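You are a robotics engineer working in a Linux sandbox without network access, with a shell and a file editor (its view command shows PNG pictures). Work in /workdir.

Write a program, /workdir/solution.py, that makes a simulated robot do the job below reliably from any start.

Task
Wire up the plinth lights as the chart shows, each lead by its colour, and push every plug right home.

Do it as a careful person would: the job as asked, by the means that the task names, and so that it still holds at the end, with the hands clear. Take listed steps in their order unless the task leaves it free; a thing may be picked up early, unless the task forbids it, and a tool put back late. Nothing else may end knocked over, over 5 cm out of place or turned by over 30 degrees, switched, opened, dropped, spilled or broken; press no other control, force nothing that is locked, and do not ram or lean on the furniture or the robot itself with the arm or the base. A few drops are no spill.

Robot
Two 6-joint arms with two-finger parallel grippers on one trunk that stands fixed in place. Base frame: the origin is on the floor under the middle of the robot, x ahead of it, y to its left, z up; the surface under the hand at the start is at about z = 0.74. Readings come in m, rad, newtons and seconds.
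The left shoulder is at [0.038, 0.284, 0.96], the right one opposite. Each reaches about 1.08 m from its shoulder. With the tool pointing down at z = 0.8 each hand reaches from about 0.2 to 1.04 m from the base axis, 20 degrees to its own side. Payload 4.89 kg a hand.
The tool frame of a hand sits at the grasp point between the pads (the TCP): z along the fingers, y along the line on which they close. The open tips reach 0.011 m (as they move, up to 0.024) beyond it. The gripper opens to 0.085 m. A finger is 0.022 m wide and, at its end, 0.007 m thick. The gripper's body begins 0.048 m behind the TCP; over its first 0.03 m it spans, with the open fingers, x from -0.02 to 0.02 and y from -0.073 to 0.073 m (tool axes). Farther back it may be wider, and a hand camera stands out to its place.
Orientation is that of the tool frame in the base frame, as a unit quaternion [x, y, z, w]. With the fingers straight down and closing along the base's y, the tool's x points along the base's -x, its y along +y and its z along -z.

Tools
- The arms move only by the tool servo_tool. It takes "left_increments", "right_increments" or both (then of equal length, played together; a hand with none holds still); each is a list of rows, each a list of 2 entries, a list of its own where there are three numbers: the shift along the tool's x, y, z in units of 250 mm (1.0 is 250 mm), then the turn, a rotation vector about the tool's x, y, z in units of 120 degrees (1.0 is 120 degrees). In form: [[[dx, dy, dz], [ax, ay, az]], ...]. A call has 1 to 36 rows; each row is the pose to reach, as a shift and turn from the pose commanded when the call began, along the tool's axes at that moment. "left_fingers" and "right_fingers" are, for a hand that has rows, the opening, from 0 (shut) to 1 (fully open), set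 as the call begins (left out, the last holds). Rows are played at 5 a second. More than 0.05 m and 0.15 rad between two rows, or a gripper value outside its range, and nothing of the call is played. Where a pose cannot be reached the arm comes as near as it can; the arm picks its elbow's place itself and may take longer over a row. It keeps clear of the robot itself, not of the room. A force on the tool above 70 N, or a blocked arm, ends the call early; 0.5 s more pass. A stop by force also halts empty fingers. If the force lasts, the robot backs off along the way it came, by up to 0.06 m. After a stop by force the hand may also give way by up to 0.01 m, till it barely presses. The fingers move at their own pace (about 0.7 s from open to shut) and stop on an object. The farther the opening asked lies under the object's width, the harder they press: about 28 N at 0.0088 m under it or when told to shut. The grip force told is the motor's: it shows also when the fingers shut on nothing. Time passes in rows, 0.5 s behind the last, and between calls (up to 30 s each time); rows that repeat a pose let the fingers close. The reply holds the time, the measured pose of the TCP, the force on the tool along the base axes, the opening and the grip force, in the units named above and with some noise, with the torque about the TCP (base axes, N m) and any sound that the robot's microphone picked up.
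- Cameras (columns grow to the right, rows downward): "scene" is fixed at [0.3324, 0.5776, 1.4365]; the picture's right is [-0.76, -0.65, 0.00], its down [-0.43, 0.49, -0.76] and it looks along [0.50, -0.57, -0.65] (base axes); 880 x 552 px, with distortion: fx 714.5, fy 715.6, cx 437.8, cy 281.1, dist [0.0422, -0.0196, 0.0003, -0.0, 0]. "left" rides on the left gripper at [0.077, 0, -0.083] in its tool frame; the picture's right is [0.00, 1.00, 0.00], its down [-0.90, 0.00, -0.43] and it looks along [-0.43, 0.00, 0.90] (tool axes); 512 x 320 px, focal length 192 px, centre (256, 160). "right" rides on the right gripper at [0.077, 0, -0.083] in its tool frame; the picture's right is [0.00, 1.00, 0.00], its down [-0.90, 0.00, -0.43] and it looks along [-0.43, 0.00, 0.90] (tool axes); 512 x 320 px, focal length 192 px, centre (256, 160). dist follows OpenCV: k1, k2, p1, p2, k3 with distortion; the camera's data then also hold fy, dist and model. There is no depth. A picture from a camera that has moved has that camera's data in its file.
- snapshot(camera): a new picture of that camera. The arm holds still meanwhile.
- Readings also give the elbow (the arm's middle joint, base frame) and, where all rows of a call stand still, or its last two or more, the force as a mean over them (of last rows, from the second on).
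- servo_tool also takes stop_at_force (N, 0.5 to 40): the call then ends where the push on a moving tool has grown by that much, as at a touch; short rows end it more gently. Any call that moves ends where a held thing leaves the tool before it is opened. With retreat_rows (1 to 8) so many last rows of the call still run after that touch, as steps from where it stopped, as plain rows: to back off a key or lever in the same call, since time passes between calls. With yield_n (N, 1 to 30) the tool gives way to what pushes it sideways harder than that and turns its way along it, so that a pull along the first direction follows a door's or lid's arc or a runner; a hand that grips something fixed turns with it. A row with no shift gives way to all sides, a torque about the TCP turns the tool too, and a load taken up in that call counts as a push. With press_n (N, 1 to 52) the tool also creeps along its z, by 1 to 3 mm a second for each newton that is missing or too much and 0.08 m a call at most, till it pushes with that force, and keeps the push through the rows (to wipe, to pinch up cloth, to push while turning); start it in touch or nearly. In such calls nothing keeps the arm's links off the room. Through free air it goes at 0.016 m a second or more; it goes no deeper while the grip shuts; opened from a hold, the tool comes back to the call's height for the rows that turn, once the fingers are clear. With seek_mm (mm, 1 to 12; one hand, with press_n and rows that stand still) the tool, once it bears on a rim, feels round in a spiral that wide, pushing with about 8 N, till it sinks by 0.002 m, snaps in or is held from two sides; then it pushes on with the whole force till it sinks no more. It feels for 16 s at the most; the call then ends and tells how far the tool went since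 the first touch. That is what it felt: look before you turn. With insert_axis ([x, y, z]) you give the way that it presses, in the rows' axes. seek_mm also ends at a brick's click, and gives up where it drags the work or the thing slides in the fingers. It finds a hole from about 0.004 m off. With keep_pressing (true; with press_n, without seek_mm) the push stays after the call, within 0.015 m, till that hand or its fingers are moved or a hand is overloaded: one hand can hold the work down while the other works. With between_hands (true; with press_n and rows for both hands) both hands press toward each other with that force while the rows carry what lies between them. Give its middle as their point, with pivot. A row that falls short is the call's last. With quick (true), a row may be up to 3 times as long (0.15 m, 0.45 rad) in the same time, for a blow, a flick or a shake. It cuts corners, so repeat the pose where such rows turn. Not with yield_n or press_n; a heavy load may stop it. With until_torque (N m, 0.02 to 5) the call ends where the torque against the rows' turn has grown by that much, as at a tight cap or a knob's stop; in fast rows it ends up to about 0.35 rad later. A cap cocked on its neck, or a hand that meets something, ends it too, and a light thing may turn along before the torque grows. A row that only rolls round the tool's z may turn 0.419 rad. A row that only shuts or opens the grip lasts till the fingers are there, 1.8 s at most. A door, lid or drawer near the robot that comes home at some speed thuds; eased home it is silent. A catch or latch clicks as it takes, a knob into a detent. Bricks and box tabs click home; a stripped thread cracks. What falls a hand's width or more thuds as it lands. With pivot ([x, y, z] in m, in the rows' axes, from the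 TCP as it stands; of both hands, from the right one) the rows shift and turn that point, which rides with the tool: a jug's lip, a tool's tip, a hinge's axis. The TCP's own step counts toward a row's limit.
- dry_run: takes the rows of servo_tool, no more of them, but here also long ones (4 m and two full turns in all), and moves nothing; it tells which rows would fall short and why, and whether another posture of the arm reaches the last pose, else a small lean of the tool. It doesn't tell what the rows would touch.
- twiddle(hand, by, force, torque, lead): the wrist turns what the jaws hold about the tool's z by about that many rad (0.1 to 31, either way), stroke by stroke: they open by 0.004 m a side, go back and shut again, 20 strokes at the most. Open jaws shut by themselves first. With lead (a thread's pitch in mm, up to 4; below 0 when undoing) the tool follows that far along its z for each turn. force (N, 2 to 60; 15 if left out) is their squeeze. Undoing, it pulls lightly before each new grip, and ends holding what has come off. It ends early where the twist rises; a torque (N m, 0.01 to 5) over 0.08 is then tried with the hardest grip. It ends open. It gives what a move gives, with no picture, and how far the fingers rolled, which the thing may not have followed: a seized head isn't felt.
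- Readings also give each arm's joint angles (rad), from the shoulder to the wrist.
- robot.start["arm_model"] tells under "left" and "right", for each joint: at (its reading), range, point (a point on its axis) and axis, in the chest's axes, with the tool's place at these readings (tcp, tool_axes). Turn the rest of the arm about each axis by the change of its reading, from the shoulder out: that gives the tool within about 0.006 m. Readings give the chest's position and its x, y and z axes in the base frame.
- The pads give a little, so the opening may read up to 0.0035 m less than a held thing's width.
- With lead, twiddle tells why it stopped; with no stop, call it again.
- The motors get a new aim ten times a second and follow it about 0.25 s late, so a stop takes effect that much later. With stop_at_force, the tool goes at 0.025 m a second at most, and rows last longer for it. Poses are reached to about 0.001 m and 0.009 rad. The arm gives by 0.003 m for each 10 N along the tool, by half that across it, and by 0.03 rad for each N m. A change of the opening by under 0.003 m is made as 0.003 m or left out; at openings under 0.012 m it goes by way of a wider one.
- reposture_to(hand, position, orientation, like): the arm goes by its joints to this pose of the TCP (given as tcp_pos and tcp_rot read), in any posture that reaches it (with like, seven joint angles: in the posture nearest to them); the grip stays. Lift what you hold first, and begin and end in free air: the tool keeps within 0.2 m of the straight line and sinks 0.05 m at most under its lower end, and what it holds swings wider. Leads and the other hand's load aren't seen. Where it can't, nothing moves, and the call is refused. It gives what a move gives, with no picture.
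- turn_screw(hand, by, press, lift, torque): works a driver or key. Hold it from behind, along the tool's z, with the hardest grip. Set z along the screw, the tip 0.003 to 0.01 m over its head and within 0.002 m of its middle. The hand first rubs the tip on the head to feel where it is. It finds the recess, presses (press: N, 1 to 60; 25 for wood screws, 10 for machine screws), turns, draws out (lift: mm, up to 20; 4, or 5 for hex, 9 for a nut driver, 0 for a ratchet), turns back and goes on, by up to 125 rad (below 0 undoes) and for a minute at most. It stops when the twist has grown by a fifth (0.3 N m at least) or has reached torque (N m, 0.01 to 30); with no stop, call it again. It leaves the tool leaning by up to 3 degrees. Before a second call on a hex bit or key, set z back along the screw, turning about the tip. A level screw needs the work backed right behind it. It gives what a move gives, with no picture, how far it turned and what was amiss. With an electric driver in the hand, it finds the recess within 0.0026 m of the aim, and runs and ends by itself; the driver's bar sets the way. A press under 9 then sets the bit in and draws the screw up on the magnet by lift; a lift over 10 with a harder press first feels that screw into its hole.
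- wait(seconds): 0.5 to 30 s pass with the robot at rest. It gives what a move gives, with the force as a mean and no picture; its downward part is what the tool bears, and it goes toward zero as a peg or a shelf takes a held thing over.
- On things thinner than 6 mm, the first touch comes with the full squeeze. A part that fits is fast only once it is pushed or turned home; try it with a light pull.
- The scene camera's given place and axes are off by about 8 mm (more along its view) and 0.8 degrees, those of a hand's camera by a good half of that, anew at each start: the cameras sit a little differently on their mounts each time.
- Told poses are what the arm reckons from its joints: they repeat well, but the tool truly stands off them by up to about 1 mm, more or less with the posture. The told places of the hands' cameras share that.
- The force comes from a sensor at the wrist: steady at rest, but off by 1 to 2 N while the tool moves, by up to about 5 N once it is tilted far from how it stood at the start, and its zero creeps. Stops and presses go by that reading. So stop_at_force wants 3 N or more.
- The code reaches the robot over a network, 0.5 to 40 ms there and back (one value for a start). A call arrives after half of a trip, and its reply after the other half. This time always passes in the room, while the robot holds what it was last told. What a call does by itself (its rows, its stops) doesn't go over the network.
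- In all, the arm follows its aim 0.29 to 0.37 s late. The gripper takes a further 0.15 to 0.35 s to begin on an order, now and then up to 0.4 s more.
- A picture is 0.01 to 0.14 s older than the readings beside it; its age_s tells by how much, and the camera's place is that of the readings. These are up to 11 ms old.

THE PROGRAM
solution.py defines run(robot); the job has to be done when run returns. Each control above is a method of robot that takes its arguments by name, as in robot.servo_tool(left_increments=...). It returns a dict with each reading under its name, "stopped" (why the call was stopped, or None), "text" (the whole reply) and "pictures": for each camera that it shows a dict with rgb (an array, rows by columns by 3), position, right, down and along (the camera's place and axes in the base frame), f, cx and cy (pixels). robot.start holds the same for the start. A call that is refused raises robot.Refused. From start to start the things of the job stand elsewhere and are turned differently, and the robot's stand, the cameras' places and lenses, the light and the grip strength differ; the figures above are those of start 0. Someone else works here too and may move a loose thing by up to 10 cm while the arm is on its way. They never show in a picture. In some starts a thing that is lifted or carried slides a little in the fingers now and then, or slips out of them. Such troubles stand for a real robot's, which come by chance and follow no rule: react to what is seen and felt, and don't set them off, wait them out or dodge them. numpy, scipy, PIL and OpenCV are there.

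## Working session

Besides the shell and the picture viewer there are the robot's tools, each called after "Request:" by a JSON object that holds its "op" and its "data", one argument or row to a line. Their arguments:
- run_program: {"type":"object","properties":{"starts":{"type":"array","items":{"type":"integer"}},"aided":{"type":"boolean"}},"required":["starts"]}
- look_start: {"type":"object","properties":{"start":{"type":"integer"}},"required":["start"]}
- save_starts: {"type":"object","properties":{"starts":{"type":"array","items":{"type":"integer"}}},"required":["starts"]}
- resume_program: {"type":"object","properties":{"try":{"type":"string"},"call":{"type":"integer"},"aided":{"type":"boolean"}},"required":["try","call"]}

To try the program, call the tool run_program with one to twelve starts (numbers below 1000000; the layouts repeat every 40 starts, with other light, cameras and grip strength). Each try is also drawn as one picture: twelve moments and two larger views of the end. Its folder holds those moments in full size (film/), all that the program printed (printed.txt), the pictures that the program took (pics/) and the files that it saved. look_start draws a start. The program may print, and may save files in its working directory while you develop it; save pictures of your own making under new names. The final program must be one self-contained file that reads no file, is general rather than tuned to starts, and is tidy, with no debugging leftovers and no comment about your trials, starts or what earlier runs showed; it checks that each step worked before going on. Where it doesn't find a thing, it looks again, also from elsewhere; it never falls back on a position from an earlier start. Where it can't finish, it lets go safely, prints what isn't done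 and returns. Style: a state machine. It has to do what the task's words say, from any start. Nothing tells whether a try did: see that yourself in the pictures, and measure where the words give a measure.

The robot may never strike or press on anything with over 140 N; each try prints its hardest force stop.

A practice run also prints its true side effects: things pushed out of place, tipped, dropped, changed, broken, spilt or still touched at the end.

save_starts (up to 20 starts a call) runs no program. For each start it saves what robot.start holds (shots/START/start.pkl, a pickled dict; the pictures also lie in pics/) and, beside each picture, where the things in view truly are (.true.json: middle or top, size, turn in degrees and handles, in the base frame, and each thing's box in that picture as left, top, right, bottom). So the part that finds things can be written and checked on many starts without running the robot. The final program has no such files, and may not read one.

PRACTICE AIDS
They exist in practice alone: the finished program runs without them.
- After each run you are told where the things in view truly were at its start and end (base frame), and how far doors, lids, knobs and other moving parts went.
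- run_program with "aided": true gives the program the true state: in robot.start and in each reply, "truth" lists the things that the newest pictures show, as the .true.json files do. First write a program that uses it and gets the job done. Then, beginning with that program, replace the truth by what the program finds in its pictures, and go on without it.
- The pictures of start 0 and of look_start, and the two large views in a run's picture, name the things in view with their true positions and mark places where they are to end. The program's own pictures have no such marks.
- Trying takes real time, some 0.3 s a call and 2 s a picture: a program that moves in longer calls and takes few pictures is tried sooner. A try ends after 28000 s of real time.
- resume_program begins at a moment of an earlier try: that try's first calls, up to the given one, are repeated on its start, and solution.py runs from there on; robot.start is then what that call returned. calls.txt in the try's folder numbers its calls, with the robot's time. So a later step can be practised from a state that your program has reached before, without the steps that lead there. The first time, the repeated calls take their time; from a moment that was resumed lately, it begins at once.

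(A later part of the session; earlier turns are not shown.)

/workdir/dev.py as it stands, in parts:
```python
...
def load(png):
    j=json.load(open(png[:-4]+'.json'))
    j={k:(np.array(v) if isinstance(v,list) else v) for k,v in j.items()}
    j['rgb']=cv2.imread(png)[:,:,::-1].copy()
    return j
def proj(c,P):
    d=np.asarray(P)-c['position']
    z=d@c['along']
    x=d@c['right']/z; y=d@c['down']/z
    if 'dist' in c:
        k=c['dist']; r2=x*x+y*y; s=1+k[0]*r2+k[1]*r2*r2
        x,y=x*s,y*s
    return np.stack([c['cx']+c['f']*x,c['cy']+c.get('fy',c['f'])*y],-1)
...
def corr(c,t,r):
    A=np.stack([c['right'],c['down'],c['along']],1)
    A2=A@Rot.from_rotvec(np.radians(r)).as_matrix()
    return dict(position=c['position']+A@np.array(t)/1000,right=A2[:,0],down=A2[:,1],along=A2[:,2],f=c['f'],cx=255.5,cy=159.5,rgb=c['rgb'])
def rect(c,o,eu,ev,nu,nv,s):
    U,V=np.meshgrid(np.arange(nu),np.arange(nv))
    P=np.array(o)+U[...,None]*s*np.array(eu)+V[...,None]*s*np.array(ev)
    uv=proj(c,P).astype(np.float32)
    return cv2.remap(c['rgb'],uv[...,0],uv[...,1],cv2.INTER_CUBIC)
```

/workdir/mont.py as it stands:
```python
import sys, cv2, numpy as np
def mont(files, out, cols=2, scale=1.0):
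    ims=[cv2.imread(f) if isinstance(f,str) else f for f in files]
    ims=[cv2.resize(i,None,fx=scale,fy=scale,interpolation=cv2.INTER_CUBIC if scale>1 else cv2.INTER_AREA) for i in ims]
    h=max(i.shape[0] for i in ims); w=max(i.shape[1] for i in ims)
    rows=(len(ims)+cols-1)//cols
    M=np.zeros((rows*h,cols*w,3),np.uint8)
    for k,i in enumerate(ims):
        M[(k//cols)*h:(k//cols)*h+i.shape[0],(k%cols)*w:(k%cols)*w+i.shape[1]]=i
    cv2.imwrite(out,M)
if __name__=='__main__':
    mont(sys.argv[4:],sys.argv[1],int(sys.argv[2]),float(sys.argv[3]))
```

Request:
{"op": "run_program", "data": {
  "starts": [1],
  "aided": true
}}

```text
start 1: the program ran to its end; ended at 34 s after 33 calls; force stops 0; side effects: pl blue lead a is still touched; picture: runs/006_start1/film.png
truly, at the start (base frame, m): black lead middle [0.696, 0.201, 0.743]; black plug middle [0.802, 0.24, 0.746], turned -89.0 degrees; black plug middle [0.804, 0.168, 0.746], turned -89.0 degrees; white lead middle [0.66, 0.343, 0.743]; white plug middle [0.761, 0.356, 0.746], turned -104.0 degrees; white plug middle [0.744, 0.286, 0.746], turned -104.0 degrees; yellow lead middle [0.676, -0.043, 0.743]; yellow plug middle [0.771, -0.008, 0.746], turned -91.0 degrees; yellow plug middle [0.77, -0.08, 0.746], turned -91.0 degrees; red lead middle [0.689, 0.075, 0.743]; red plug middle [0.798, 0.104, 0.746], turned -93.0 degrees; red plug middle [0.794, 0.033, 0.746], turned -93.0 degrees; blue lead middle [0.659, -0.248, 0.743]; blue plug middle [0.753, -0.251, 0.746], turned -114.0 degrees; blue plug middle [0.74, -0.308, 0.746], turned -113.0 degrees; green lead middle [0.722, -0.174, 0.743]
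truly, at the end (base frame, m): black lead middle [0.696, 0.201, 0.743]; black plug middle [0.802, 0.24, 0.746], turned -89.0 degrees; black plug middle [0.804, 0.168, 0.746], turned -89.0 degrees; white lead middle [0.66, 0.343, 0.743]; white plug middle [0.761, 0.356, 0.746], turned -104.0 degrees; white plug middle [0.744, 0.286, 0.746], turned -104.0 degrees; yellow lead middle [0.676, -0.037, 0.743]; yellow plug middle [0.771, -0.007, 0.746], turned -92.0 degrees; yellow plug middle [0.77, -0.077, 0.746], turned -95.0 degrees; red lead middle [0.689, 0.075, 0.743]; red plug middle [0.798, 0.104, 0.746], turned -93.0 degrees; red plug middle [0.794, 0.033, 0.746], turned -93.0 degrees; blue lead middle [0.694, -0.13, 0.75]; blue plug middle [0.804, -0.101, 0.773], turned -90.0 degrees; blue plug middle [0.737, -0.238, 0.746], turned -141.0 degrees; green lead middle [0.722, -0.174, 0.743]
```

```bash
cd /workdir; grep "^T" runs/006_start1/log.txt; python3 - <<'E'
import cv2,glob
from mont import mont
F=sorted(glob.glob('runs/006_start1/pics/*scene.png'))[1:]
mont([cv2.imread(n)[130:430,360:720] for n in F],'v/a.png',4,1.25)
E
```

```text
T [([0.677, -0.04, 0.759], None, None), ([0.77, -0.008, 0.796], -91.0, 90), ([0.77, -0.08, 0.746], -91.0, 90)]
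T [([0.68, -0.033, 0.784], None, None), ([0.77, -0.008, 0.846], -91.0, 90), ([0.77, -0.083, 0.749], -95.0, 90)]
T [([0.689, -0.019, 0.811], None, None), ([0.771, -0.008, 0.897], -91.0, 90), ([0.768, -0.089, 0.748], 153.0, 89)]
T [([0.697, -0.019, 0.845], None, None), ([0.77, -0.008, 0.946], -91.0, 90), ([0.771, -0.088, 0.751], 149.0, 76)]
T [([0.688, -0.016, 0.792], None, None), ([0.771, -0.008, 0.867], -91.0, 90), ([0.769, -0.087, 0.747], -129.0, 90)]
T [([0.679, -0.034, 0.763], None, None), ([0.77, -0.008, 0.807], -91.0, 90), ([0.77, -0.077, 0.746], -95.0, 90)]
T [([0.677, -0.036, 0.752], None, None), ([0.77, -0.008, 0.776], -91.0, 90), ([0.77, -0.077, 0.746], -95.0, 90)]
T [([0.676, -0.037, 0.743], None, None), ([0.77, -0.008, 0.748], -91.0, 90), ([0.77, -0.077, 0.746], -95.0, 90)]
T [([0.676, -0.037, 0.743], None, None), ([0.771, -0.007, 0.746], -92.0, 90), ([0.77, -0.077, 0.746], -95.0, 90)]
T [([0.672, -0.234, 0.793], None, None), ([0.753, -0.251, 0.867], -114.0, 90), ([0.736, -0.318, 0.746], -136.0, 90)]
T [([0.708, -0.126, 0.817], None, None), ([0.784, -0.1, 0.917], -90.0, 93), ([0.727, -0.246, 0.748], 107.0, 86)]
T [([0.694, -0.13, 0.75], None, None), ([0.804, -0.101, 0.773], -90.0, 92), ([0.737, -0.238, 0.746], -141.0, 90)]
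```

View /workdir/v/a.png

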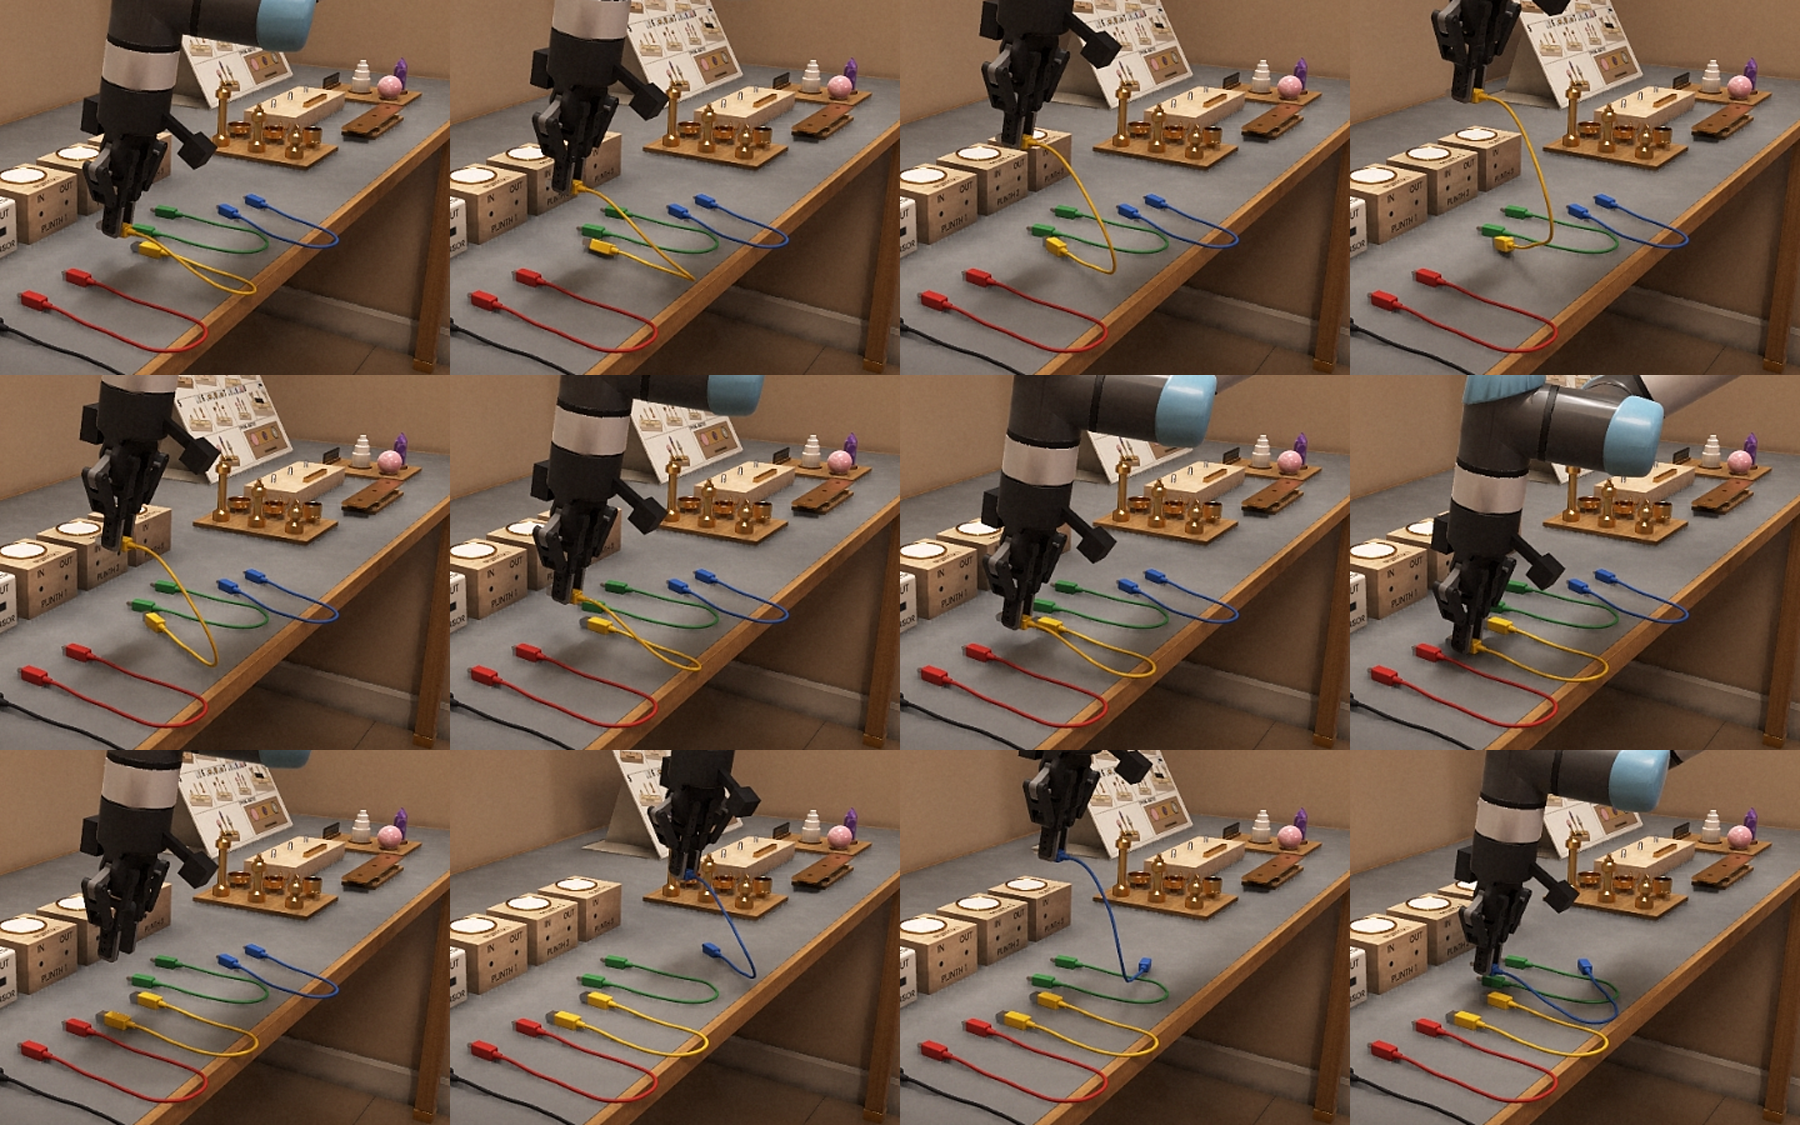

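```bash
cd /workdir; python3 - <<'E'
from dev import *
from mont import mont
P='runs/003_start0/pics/'
R=lambda n: corr(load(P+n+'.png'),[1.33,3.07,-6.32],[-0.18,0.52,-0.04])
L=lambda n: corr(load(P+n+'.png'),[1.35,2.12,3.52],[-0.13,0.25,-0.14])
ims=[]
for c in [L('003_left'),R('021_right'),R('000_right')]:
    im=rect(c,(0.856+0.15,0.4,0.805),(0,-1,0),(-1,0,0),1800,440,0.0005)[:,:,::-1].copy()
    for k in range(0,1800,20): cv2.line(im,(k,0),(k,15 if k%100 else 30),(255,255,0),1)
    for k in range(0,440,20): cv2.line(im,(0,k),(15 if k%100 else 30,k),(255,255,0),1)
    ims.append(im)
mont(ims[:2],'v/b.png',1,1)
E
```

```text
(no output)
```

View /workdir/v/b.png

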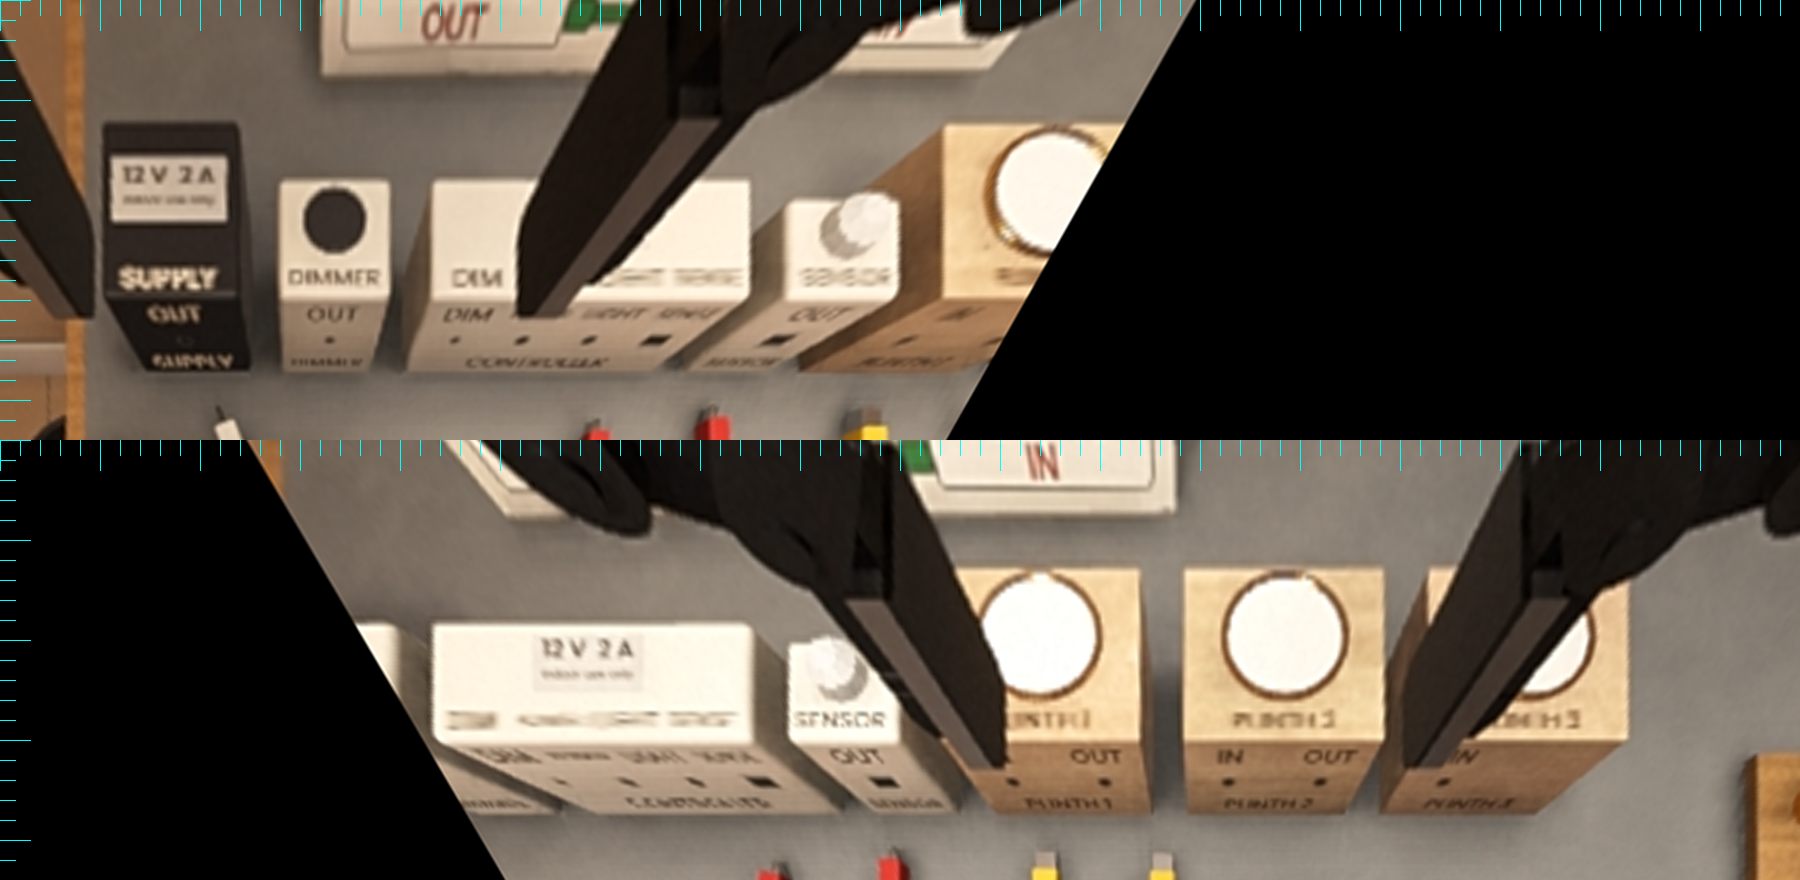

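```bash
cd /workdir; cat > coarse.py <<'E'
from dev import *
BOXES=[(0.348,0.281,0.088,0.1),(0.260,0.206,0.060,1),(0.184,0.026,0.060,1),(0.006,-0.048,0.050,1),(-0.070,-0.170,0.086,.85),(-0.192,-0.292,0.086,.85),(-0.314,-0.414,0.086,.85)]
S=0.003
def template():
    X,Y=np.meshgrid(np.arange(-0.03,0.1,S),np.arange(-0.44,0.36,S),indexing='ij')
    T=np.full(X.shape,0.5,np.float32)
    for a,b,d,v in BOXES:
        T[(Y<a)&(Y>b)&(X>0)&(X<d)]=v
        if v==.85: T[np.hypot(X-0.052,Y-(a+b)/2)<0.029]=1.05
    T[np.hypot(X-0.04,Y-0.233)<0.016]=0.2
    T[(abs(X-0.055)<0.016)&(abs(Y-0.315)<0.028)]=0.8
    return T
def locate(cams):
    T=template(); best=None
    X,Y=np.meshgrid(np.arange(0.65,1.15,S),np.arange(-0.68,0.62,S),indexing='ij')
    G=[]
    for c in cams:
        g=cv2.cvtColor(c['rgb'],cv2.COLOR_RGB2GRAY).astype(np.float32)
        dark=(g<0.35*np.median(g)).astype(np.uint8); dark[:180]=0
        k,l=cv2.connectedComponents(dark); m=np.isin(l,np.unique(l[-1][l[-1]>0])).astype(np.uint8)
        m=1-cv2.dilate(cv2.morphologyEx(m,cv2.MORPH_CLOSE,np.ones((9,9),np.uint8)),np.ones((5,5),np.uint8))
        G.append((g,m.astype(np.float32)))
    for yaw in np.radians(np.arange(-12,12.1,1)):
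        cs,sn=np.cos(yaw),np.sin(yaw)
        P=np.stack([cs*X-sn*Y,sn*X+cs*Y,np.full(X.shape,0.805)],-1)
        tot=0;wt=0
        for c,(g,m) in zip(cams,G):
            uv=proj(c,P).astype(np.float32)
            I=cv2.remap(g,uv[...,0],uv[...,1],cv2.INTER_LINEAR)/255; M=cv2.remap(m,uv[...,0],uv[...,1],cv2.INTER_NEAREST)
            cc=lambda a,b: cv2.matchTemplate(a,b,cv2.TM_CCORR)
            one=np.ones_like(T); n=cc(M,one)+1; si=cc(I*M,one); st=cc(M,T)
            cov=cc(I*M,T)-si*st/n; vi=cc(I*I*M,one)-si*si/n; vt=cc(M,T*T)-st*st/n
            tot=tot+n*cov/np.sqrt(np.maximum(vi*vt,1)); wt=wt+n
        sc=tot/(wt+0.1*T.size)
        i,j=np.unravel_index(sc.argmax(),sc.shape)
        if best is None or sc[i,j]>best[0]:
            x,y=X[i,j]+0.03,Y[i,j]+0.44
            best=(sc[i,j],cs*x-sn*y,sn*x+cs*y,np.degrees(yaw))
    return best
if __name__=='__main__':
    for s in range(30):
        d=pickle.load(open(f'shots/{s}/start.pkl','rb'))['pictures']
        print(s,np.round(locate([d['left'],d['right']]),3),np.round(locate([d['scene']]),3))
E
time python3 coarse.py
```

```text
0 [ 0.662  0.848 -0.006  0.   ] [0.301 1.002 0.097 5.   ]
1 [0.692 0.904 0.049 1.   ] [0.643 0.884 0.054 0.   ]
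2 [0.62  0.857 0.    0.   ] [0.727 0.863 0.003 0.   ]
3 [0.665 0.854 0.    0.   ] [ 0.737  0.854 -0.012  0.   ]
4 [0.697 0.901 0.052 1.   ] [0.474 0.857 0.099 0.   ]
5 [0.717 0.908 0.    0.   ] [0.768 0.911 0.016 1.   ]
6 [ 0.624  0.853 -0.105  1.   ] [ 0.745  0.833 -0.108  0.   ]
7 [0.665 0.896 0.001 1.   ] [ 0.497  0.879  0.027 -1.   ]
8 [ 0.604  0.851 -0.009  0.   ] [ 0.75   0.842 -0.006 -1.   ]
9 [0.742 0.902 0.048 0.   ] [0.617 0.907 0.055 1.   ]
10 [0.576 0.86  0.003 1.   ] [0.697 0.851 0.003 0.   ]
11 [ 0.671  0.854 -0.006  0.   ] [ 0.635  0.842 -0.006  1.   ]
12 [0.696 0.854 0.054 0.   ] [0.69  0.851 0.015 0.   ]
13 [0.626 0.896 0.051 0.   ] [ 0.671  0.897  0.035 -1.   ]
14 [ 0.571  0.855 -0.     2.   ] [ 0.781  0.851 -0.009  1.   ]
15 [0.579 0.917 0.042 0.   ] [0.752 0.911 0.048 0.   ]
16 [0.647 0.907 0.046 1.   ] [ 0.585  0.912  0.035 -1.   ]
17 [ 0.751  0.857 -0.006  1.   ] [ 0.518  0.863 -0.018  0.   ]
18 [0.715 0.851 0.003 0.   ] [0.766 0.875 0.006 1.   ]
19 [ 0.589  0.851 -0.045  0.   ] [ 0.788  0.846 -0.033  1.   ]
20 [ 0.567  0.857 -0.006  0.   ] [ 0.752  0.86  -0.012  0.   ]
21 [ 0.709  0.857 -0.003  0.   ] [ 0.743  0.851 -0.003  0.   ]
22 [ 0.691  0.851 -0.003  0.   ] [ 0.626  0.851 -0.03   0.   ]
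23 [ 0.581  0.897 -0.002  2.   ] [0.536 0.896 0.021 0.   ]
24 [ 0.756  0.851 -0.003  0.   ] [0.777 0.863 0.006 0.   ]
25 [ 0.682  0.845 -0.048  0.   ] [ 0.591  0.875 -0.066  0.   ]
26 [0.688 0.857 0.099 0.   ] [0.589 0.871 0.072 1.   ]
27 [ 0.678  0.854 -0.054  0.   ] [ 0.754  0.865 -0.039 -1.   ]
28 [ 0.67   0.855 -0.051  1.   ] [ 0.477  0.821  0.004 -1.   ]
29 [0.688 0.851 0.099 0.   ] [0.634 0.852 0.096 1.   ]
real	0m18.994s
user	0m17.672s
sys	0m1.535s
```

```bash
mkdir -p /workdir/src; cd /workdir; cat > src/a_head.py <<'E'
"""Wire up the plinth lights: twelve plugs of six leads into a row of seven boxes.

All work is done in the bench frame: its origin lies on the table in the plane of the
boxes' fronts, x runs into the boxes, y along the row to the left, z up. Units: m, rad, N.
"""
import itertools
from dataclasses import dataclass, replace

import cv2
import numpy as np
from scipy import ndimage
from scipy.optimize import least_squares
from scipy.spatial.transform import Rotation

# ---------------------------------------------------------------- the job and its parts

CHART = {
    "black": ("SUPPLY OUT", "CONTROLLER POWER"),
    "white": ("DIMMER OUT", "CONTROLLER DIM"),
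    "yellow": ("CONTROLLER SENSE", "SENSOR OUT"),
    "red": ("CONTROLLER LIGHT", "PLINTH 1 IN"),
    "blue": ("PLINTH 1 OUT", "PLINTH 2 IN"),
    "green": ("PLINTH 2 OUT", "PLINTH 3 IN"),
}
SOCKETS = {  # place along the row, width and height of the mouth
    "SUPPLY OUT": (0.315, 0.0065, 0.0065),
    "DIMMER OUT": (0.233, 0.0046, 0.0046),
    "CONTROLLER DIM": (0.162, 0.0046, 0.0046),
    "CONTROLLER POWER": (0.124, 0.0065, 0.0065),
    "CONTROLLER LIGHT": (0.086, 0.0065, 0.0065),
    "CONTROLLER SENSE": (0.048, 0.0132, 0.0094),
    "SENSOR OUT": (-0.021, 0.0132, 0.0094),
    "PLINTH 1 IN": (-0.094, 0.0065, 0.0065),
    "PLINTH 1 OUT": (-0.146, 0.0065, 0.0065),
    "PLINTH 2 IN": (-0.216, 0.0065, 0.0065),
    "PLINTH 2 OUT": (-0.268, 0.0065, 0.0065),
    "PLINTH 3 IN": (-0.338, 0.0065, 0.0065),
}
BOXES = [  # left side, right side, depth, shade of the top
    (0.348, 0.281, 0.088, 0.1), (0.260, 0.206, 0.060, 1.0), (0.184, 0.026, 0.060, 1.0),
    (0.006, -0.048, 0.050, 1.0), (-0.070, -0.170, 0.086, 0.85),
    (-0.192, -0.292, 0.086, 0.85), (-0.314, -0.414, 0.086, 0.85),
]
TABLE_Z = 0.74
BOX_HEIGHT = 0.065
SOCKET_Z = 0.034

BODY_LENGTH, BODY_HEIGHT, SLEEVE_LENGTH = 0.028, 0.013, 0.009
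BODY_WIDTH = {colour: 0.015 if colour == "yellow" else 0.013 for colour in CHART}
PIN_LENGTH = {colour: {"yellow": 0.013, "white": 0.014}.get(colour, 0.009) for colour in CHART}
PIN_WIDTH = {colour: {"yellow": 0.012, "white": 0.0035}.get(colour, 0.0055) for colour in CHART}

MAX_OPENING = 0.085
FINGER_WIDTH, FINGER_THICKNESS = 0.022, 0.007
TIP_REACH = 0.024  # of nearly shut fingers, beyond the TCP
HANDS = ("left", "right")


# ---------------------------------------------------------------- geometry

def turn(axis, angle):
    return Rotation.from_euler(axis, angle).as_matrix()


def wrap(angle):
    return (angle + np.pi) % (2 * np.pi) - np.pi


def tool_axes(yaw=0.0, lean=0.0):
    """Fingers down, facing along yaw, their tips leant forward by lean."""
    return turn("z", yaw) @ turn("y", -lean) @ np.diag([-1.0, 1.0, -1.0])


@dataclass
class Pose:
    p: np.ndarray
    R: np.ndarray

    def __matmul__(self, other):
        return Pose(self.p + self.R @ other.p, self.R @ other.R)

    def inverse(self):
        return Pose(-self.R.T @ self.p, self.R.T)

    def carry(self, points):
        return np.asarray(points) @ self.R.T + self.p

    def shifted(self, shift):
        return Pose(self.p + np.asarray(shift, float), self.R)

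    def towards(self, other, share):
        spin = Rotation.from_matrix(self.R.T @ other.R).as_rotvec()
        return Pose(self.p + share * (other.p - self.p),
                    self.R @ Rotation.from_rotvec(share * spin).as_matrix())

    def gap(self, other):
        return np.linalg.norm(other.p - self.p), Rotation.from_matrix(self.R.T @ other.R).magnitude()


def small_pose(values):
    return Pose(np.array(values[:3], float), Rotation.from_rotvec(values[3:6]).as_matrix())


def level_pose(x, y, z, yaw):
    return Pose(np.array([x, y, z], float), turn("z", yaw))


def tool_pose(x, y, z, yaw=0.0, lean=0.0):
    return Pose(np.array([x, y, z], float), tool_axes(yaw, lean))


# ---------------------------------------------------------------- pictures

class View:
    """A hand camera's picture and the camera's pose (right, down, along)."""

    def __init__(self, picture, pose=None):
        axes = np.stack([picture["right"], picture["down"], picture["along"]], axis=1)
        self.told = Pose(np.array(picture["position"], float), Rotation.from_matrix(axes).as_matrix())
        self.pose = pose or self.told
        self.rgb = np.asarray(picture["rgb"], np.float32)
        self.grey = self.rgb.mean(axis=2)
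        self.f = float(picture["f"])
        self.centre = np.array([picture["cx"], picture["cy"]]) - 0.5
        self.free = self._not_gripper()
        self.colours = None

    def _not_gripper(self):
        """The gripper is the dark thing that reaches in from the picture's lower edge."""
        top = int(0.54 * len(self.grey))
        dark = cv2.GaussianBlur(self.grey, (0, 0), 1.0) < 0.3 * np.percentile(self.grey[:top], 70)
        dark[:top] = False
        dark = cv2.morphologyEx(dark.astype(np.uint8), cv2.MORPH_OPEN, np.ones((3, 3), np.uint8))
        labels = cv2.connectedComponents(dark)[1]
        gripper = np.isin(labels, labels[-1][labels[-1] > 0]).astype(np.uint8)
        gripper = cv2.morphologyEx(gripper, cv2.MORPH_CLOSE, np.ones((11, 11), np.uint8))
        return (1 - cv2.dilate(gripper, np.ones((13, 13), np.uint8))).astype(np.float32)

    def project(self, points, pose=None):
        pose = pose or self.pose
        local = (np.asarray(points) - pose.p) @ pose.R
        return self.centre + self.f * local[..., :2] / np.maximum(local[..., 2:], 1e-3)

    def sample(self, image, points):
        """The image's values at a two-dimensional array of points in space."""
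        uv = np.clip(self.project(points), -50, 2000).astype(np.float32)
        return cv2.remap(image, uv[..., 0], uv[..., 1], cv2.INTER_LINEAR)

    def on_plane(self, axis, value):
        """For each pixel the point where its ray meets a plane across that axis."""
        rows, columns = np.indices(self.grey.shape)
        rays = np.stack([columns - self.centre[0], rows - self.centre[1],
                         np.full(rows.shape, self.f)], axis=-1) @ self.pose.R.T
        slope = np.where(np.abs(rays[..., axis]) < 1e-6, 1e-6, rays[..., axis])
        reach = (value - self.pose.p[axis]) / slope
        return self.pose.p + rays * np.where(reach > 0, reach, 1.0)[..., None]


def grid(xs, ys, z):
    x, y = np.meshgrid(xs, ys, indexing="ij")
    return np.stack([x, y, np.full(x.shape, z)], axis=-1)


# ---------------------------------------------------------------- finding the row of boxes

def row_template(step):
    """How the boxes' tops look from above, and the place of its first cell."""
    corner = (-0.03, -0.44)
    x, y = np.meshgrid(np.arange(corner[0], 0.1, step), np.arange(corner[1], 0.36, step), indexing="ij")
    shades = np.full(x.shape, 0.5, np.float32)
    for left, right, depth, shade in BOXES:
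        shades[(y < left) & (y > right) & (x > 0) & (x < depth)] = shade
    for left, right, _, _ in BOXES[-3:]:
        shades[np.hypot(x - 0.052, y - (left + right) / 2) < 0.029] = 1.05  # lamp
    shades[np.hypot(x - 0.04, y - SOCKETS["DIMMER OUT"][0]) < 0.016] = 0.2  # knob
    shades[(abs(x - 0.055) < 0.016) & (abs(y - SOCKETS["SUPPLY OUT"][0]) < 0.028)] = 0.8  # label
    return shades, corner


def locate_row(views):
    """The bench frame, roughly, from views in the base frame; with the quality of the match."""
    step = 0.003
    template, corner = row_template(step)
    ones = np.ones_like(template)
    cells = grid(np.arange(0.6, 1.15, step), np.arange(-0.72, 0.66, step), TABLE_Z + BOX_HEIGHT)

    def slide(image, kernel):
        return cv2.matchTemplate(image, kernel, cv2.TM_CCORR)

    best = (-1.0, None)
    for yaw in np.radians(np.arange(-12, 13)):
        points = cells @ turn("z", yaw).T
        total, weight = 0.0, 0.1 * template.size
        for view in views:
            seen = view.sample(view.free, points)
            shade = view.sample(view.grey, points) / 255
            count = slide(seen, ones) + 1
            sum_shade, sum_template = slide(shade * seen, ones), slide(seen, template)
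            cross = slide(shade * seen, template) - sum_shade * sum_template / count
            spread = ((slide(shade ** 2 * seen, ones) - sum_shade ** 2 / count)
                      * (slide(seen, template ** 2) - sum_template ** 2 / count))
            total = total + count * cross / np.sqrt(np.maximum(spread, 1.0))
            weight = weight + count
        match = total / weight
        cell = np.unravel_index(match.argmax(), match.shape)
        if match[cell] > best[0]:
            x, y, _ = turn("z", yaw) @ (cells[cell] - [*corner, 0])
            best = (float(match[cell]), level_pose(x, y, TABLE_Z, yaw))
    return best


def socket_point(name):
    return np.array([0.0, SOCKETS[name][0], SOCKET_Z])


def dark_spots(view):
    """Compact dark spots on the boxes' fronts: their y, z and width."""
    step = 0.0005
    ys = np.arange(-0.17, 0.17, step) + view.pose.p[1] - view.pose.R[1, 2] / view.pose.R[0, 2] * view.pose.p[0]
    zs = SOCKET_Z + np.arange(-0.026, 0.026, step)
    z, y = np.meshgrid(zs, ys, indexing="ij")
    points = np.stack([np.zeros_like(y), y, z], axis=-1)
    shade = cv2.GaussianBlur(view.sample(view.grey, points), (0, 0), 0.8)
    seen = view.sample(view.free, points) > 0.99
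    around = cv2.morphologyEx(cv2.GaussianBlur(shade, (0, 0), 1.5), cv2.MORPH_CLOSE, np.ones((31, 31), np.uint8))
    darkness = 1 - shade / np.maximum(around, 1)
    count, labels, boxes, _ = cv2.connectedComponentsWithStats((darkness > 0.42).astype(np.uint8))
    spots = []
    for label in range(1, count):
        width, height, area = boxes[label, 2:]
        if not (5 <= height <= 24 and 0.65 <= width / height <= 1.8 and area >= 0.66 * width * height):
            continue
        inner = cv2.dilate((labels == label).astype(np.uint8), np.ones((7, 7), np.uint8))
        ring = cv2.dilate(inner, np.ones((5, 5), np.uint8)) > inner
        if not seen[ring].all() or darkness[ring].max() > 0.36:
            continue
        weight = np.clip(darkness - np.median(darkness[ring]) - 0.08, 0, 0.5) * inner
        spots.append([np.sum(weight * y) / weight.sum(), np.sum(weight * z) / weight.sum(), width * step])
    return np.array(spots).reshape(-1, 3)


def match_sockets(view, slack):
    """The sockets that the view shows, with their pixels; the view may be off by slack."""
    spots = dark_spots(view)
    names = list(SOCKETS)
    model = np.array([[SOCKETS[name][0], SOCKET_Z, SOCKETS[name][1]] for name in names])
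    alike = np.abs(spots[:, None, 2] - model[None, :, 2]) < 0.0035
    apart = np.linalg.norm(spots[:, None, :2] - model[None, :, :2], axis=2)
    best = (0.0, [])
    for spot, socket in zip(*np.nonzero(alike & (apart < slack))):
        for scale in np.arange(0.88, 1.13, 0.02):
            moved = spots[spot, :2] + scale * (model[:, :2] - model[socket, :2])
            misses = np.linalg.norm(spots[:, None, :2] - moved[None], axis=2)
            pairs = list(zip(*np.nonzero(alike & (misses < 0.003))))
            score = sum(1 - misses[pair] / 0.006 for pair in pairs) - 0.5 * apart[spot, socket] / slack
            if len(pairs) >= 2 and score > best[0]:
                best = (score, pairs)
    return [(names[socket], view.project([0.0, *spots[spot, :2]])) for spot, socket in best[1]]


def calibrate(views, rough):
    """Solve for the bench frame and the camera's seat on its mount from views of the sockets.

    Returns both, or None where the sightings don't agree.
    """
    def unpack(values):
        return level_pose(*values[:4]), small_pose(values[4:])

    guess = np.array([*rough.p, np.arctan2(rough.R[1, 0], rough.R[0, 0]), 0, 0, 0, 0, 0, 0])
    doubt = np.array([0.02, 0.02, 0.003, 0.05, 0.015, 0.015, 0.015, 0.03, 0.03, 0.03])
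    values = guess
    for slack in (0.025, 0.012, 0.005):
        bench, seat = unpack(values)
        sightings = []
        for view in views:
            view.pose = bench.inverse() @ view.told @ seat
            found = match_sockets(view, slack)
            if found:
                sightings.append((view, np.array([socket_point(name) for name, _ in found]),
                                  np.array([pixel for _, pixel in found])))
        if len(sightings) < 4:
            return None

        def errors(trial):
            bench, seat = unpack(trial)
            return np.concatenate([(view.project(points, bench.inverse() @ view.told @ seat) - pixels).ravel()
                                   for view, points, pixels in sightings] + [(trial - guess) / doubt])

        fit = least_squares(errors, values, loss="soft_l1", f_scale=0.4, x_scale=doubt)
        values = fit.x
    misses = np.linalg.norm(fit.fun[:-len(guess)].reshape(-1, 2), axis=1)
    if np.sum(misses < 1.0) < max(11, 0.8 * len(misses)):
        return None
    return unpack(values)

E
cat > src/c_arms.py <<'E'

# ---------------------------------------------------------------- the arms

class Arm:
    """One arm: its aim, its camera's seat and its own estimate of the bench frame."""

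    def __init__(self, name, start):
        self.name = name
        self.side = 1.0 if name == "left" else -1.0
        self.bench = level_pose(0, 0, 0, 0)
        self.seat = level_pose(0, 0, 0, 0)
        self.reply = start
        self.aim = self.told()
        self.camera = self.told().inverse() @ View(start["pictures"][name]).told
        self._measure_links(start)

    def _measure_links(self, start):
        model = start["arm_model"][self.name]
        points, axes = np.array(model["point"]), np.array(model["axis"])
        across = axes[1] / np.linalg.norm(axes[1])

        def length(a, b):
            return np.linalg.norm((b - a) - (b - a) @ across * across)

        self.shoulder = points[0] + start["chest position"]
        self.span = length(points[1], points[3]) + length(points[3], points[4])
        self.wrist_link = abs((points[6] - points[5]) @ axes[5])
        self.tool_link = abs((np.array(model["tcp"]) - points[5]) @ axes[6])
        self.offset = (np.array(model["tcp"]) - points[0]) @ across

    def stretch(self, pose):
        """How much of its span the arm needs for a pose in the bench frame."""
        pose = self.bench @ pose
        wrist = pose.p - self.tool_link * pose.R[:, 2] - self.shoulder
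        bearing = np.arctan2(wrist[1], wrist[0]) - np.arcsin(self.offset / max(np.hypot(*wrist[:2]), 0.2))
        across = np.array([-np.sin(bearing), np.cos(bearing), 0.0])
        link = np.cross(pose.R[:, 2], across)
        elbow_end = wrist - self.offset * across - self.wrist_link * link / np.linalg.norm(link)
        return np.linalg.norm(elbow_end) / self.span

    def reaches(self, *poses):
        return all(self.stretch(pose) < 0.975 for pose in poses)

    def told(self):
        return Pose(np.array(self.reply[self.name + "_tcp_pos"], float),
                    Rotation.from_quat(self.reply[self.name + "_tcp_rot"]).as_matrix())

    @property
    def pose(self):
        return self.bench.inverse() @ self.told()

    @property
    def target(self):
        return self.bench.inverse() @ self.aim

    @property
    def force(self):
        return self.bench.R.T @ np.array(self.reply[self.name + "_ft_force"], float)

    @property
    def opening(self):
        return self.reply[self.name + "_grip_width"]


class Rig:
    """Moves the arms through poses in the bench frame and takes their pictures."""

    def __init__(self, robot):
        self.robot = robot
        self.arms = {name: Arm(name, robot.start) for name in HANDS}

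    def other(self, arm):
        return self.arms["right" if arm.name == "left" else "left"]

    def move(self, arm, *path, **options):
        return self.move_all({arm: path}, **options)

    def move_all(self, paths, opening=None, step=0.045, rest=2, in_touch=False, **options):
        """Play the arms' paths together. Returns why they stopped early, or None."""
        tracks = {arm: self._track(arm, path, step) for arm, path in paths.items()}
        length = max(len(track) for track in tracks.values()) + rest
        for first in range(0, length, 36):
            call, aims = dict(options), {}
            for arm, track in tracks.items():
                poses = (track + track[-1:] * length)[first:min(first + 36, length)]
                call[arm.name + "_increments"] = [self._row(arm.aim.inverse() @ pose) for pose in poses]
                if opening is not None:
                    call[arm.name + "_fingers"] = float(np.clip(opening / MAX_OPENING, 0, 1))
                aims[arm] = poses[-1]
            reply = self.robot.servo_tool(**call)
            for arm in self.arms.values():
                arm.reply = reply
            for arm, aim in aims.items():
                if reply["stopped"] or (not in_touch and aim.gap(arm.told())[0] > 0.004):
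                    arm.aim = arm.told()
                else:
                    arm.aim = aim if in_touch else aim.towards(arm.told(), 0.4)
            if reply["stopped"]:
                return reply["stopped"]
        return None

    @staticmethod
    def _track(arm, path, step):
        track, last = [], arm.aim
        for pose in path:
            goal = arm.bench @ pose
            distance, angle = last.gap(goal)
            count = int(max(1, np.ceil(distance / step), np.ceil(angle / 0.13)))
            track += [last.towards(goal, k / count) for k in range(1, count + 1)]
            last = goal
        return track

    @staticmethod
    def _row(change):
        spin = Rotation.from_matrix(change.R).as_rotvec()
        return [(change.p / 0.25).tolist(), (spin / np.radians(120)).tolist()]

    def look(self, arm):
        view = View(self.robot.snapshot(camera=arm.name)["pictures"][arm.name])
        view.pose = arm.bench.inverse() @ view.told @ arm.seat
        return view

E
cat > src/x_collect.py <<'E'
import pickle
def log(*a): print(*a,file=open('log.txt','a'))
def run(robot):
    rig=Rig(robot); L,R=rig.arms['left'],rig.arms['right']
    q,rough=locate_row([View(robot.start['pictures'][h]) for h in HANDS])
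    log(q,rough.p)
    L.bench=R.bench=rough
    V={L:[],R:[]}; first=True
    for x,dy,z,yaw,lean in [(-0.05,0.05,0.09,0,0.35),(-0.045,0.0,0.09,0.55,0.35),(-0.04,-0.04,0.085,0,0.7),(-0.045,0,0.09,-0.55,0.35),(-0.085,-0.02,0.075,0,0.05)]:
        P={a:[tool_pose(x,y+dy,z,yaw,lean)] for a,y in ((L,0.15),(R,-0.22))}
        log([round(a.stretch(P[a][0]),3) for a in P])
        rig.move_all(P,rest=3)
        for a in V: V[a].append(rig.look(a))
    pickle.dump((rough.__dict__,{a.name:[v.__dict__|dict(told=v.told.__dict__,pose=v.pose.__dict__,rgb=v.rgb.astype(np.uint8),grey=None,free=None) for v in V[a]] for a in V}),open('cal.pkl','wb'))
    for a in V:
        r=calibrate(V[a],rough)
        if r: a.bench,a.seat=r; log(a.name,a.bench.p,a.bench.R[1,0],a.seat.p)
        else: log(a.name,'failed')
    out=[]
    def keep(tag,a):
        r=robot.snapshot(camera=a.name); v=View(r['pictures'][a.name]); pose=a.bench.inverse()@v.told@a.seat
        out.append((tag,r['pictures'][a.name],pose.__dict__,a.bench.__dict__,r['truth']))
        return r['truth']
    T={}
    for yl,yr in ((0.02,-0.36),(0.24,-0.2)):
        rig.move_all({L:[tool_pose(-0.1,yl,0.19,0,-0.1)],R:[tool_pose(-0.1,yr,0.19,0,-0.1)]},rest=3)
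        for a in (L,R):
            for t in keep('over',a):
                if 'plug' in t['name']: T[(t['name'],round(t['centre'][1],3))]=t
    rig.move(R,tool_pose(-0.2,-0.42,0.25))
    for k,t in sorted(T.items(),key=lambda kv:-kv[0][1]):
        if k[0][:3] not in ('bla','whi'): continue
        c=L.bench.inverse().carry(t['centre'])
        for dx,dy,lean in ((0.02,0.06,0.25),(0.06,0,0),(0.02,-0.06,0.25)):
            p=tool_pose(c[0]+dx,c[1]+dy,0.105,0,lean)
            while not L.reaches(p): p=p.shifted([-0.01,0,0])
            rig.move(L,p,rest=3); keep(k,L)
    pickle.dump(out,open('views.pkl','wb'))
E
cat src/a_head.py src/c_arms.py src/x_collect.py > solution.py; python3 - <<'E'
import pickle,solution as S,numpy as np
d=pickle.load(open('shots/0/start.pkl','rb'))
for h in S.HANDS:
    a=S.Arm(h,d); print(a.shoulder,a.span,a.wrist_link,a.tool_link,a.offset,a.stretch(a.pose),a.camera.p, d[h+'_joint angles'][3], np.sqrt(.425**2+.392**2+2*.425*.392*np.cos(d[h+'_joint angles'][3]))/.817)
for s in range(0,30,3):
    d=pickle.load(open(f'shots/{s}/start.pkl','rb'))
    q,p=S.locate_row([S.View(d['pictures'][h]) for h in S.HANDS]); print(s,round(q,2),p.p.round(3),p.R[1,0].round(3))
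E
```

```text
[0.06   0.42   0.9598] 0.8169348698017822 0.10000023000000005 0.24207082000000002 -0.13396304470455633 0.7315850368128912 [ 7.72e-02  1.00e-04 -8.25e-02] 1.503 0.7311858061700112
[ 0.06   -0.42    0.9598] 0.8169079140587182 0.09998165000000002 0.24207922999999998 0.13392037220233735 0.713085462982203 [ 0.0771 -0.0003 -0.0831] 1.555 0.7132325662073102
0 0.66 [ 0.852 -0.007  0.74 ] 0.0
3 0.65 [ 0.855 -0.001  0.74 ] 0.0
6 0.62 [ 0.854 -0.103  0.74 ] 0.017
9 0.74 [0.903 0.05  0.74 ] 0.0
12 0.69 [0.855 0.053 0.74 ] 0.0
15 0.59 [0.918 0.044 0.74 ] 0.0
18 0.73 [0.852 0.005 0.74 ] 0.0
21 0.72 [ 0.858 -0.004  0.74 ] 0.0
24 0.77 [ 0.855 -0.001  0.74 ] 0.0
27 0.69 [ 0.855 -0.052  0.74 ] 0.0
```

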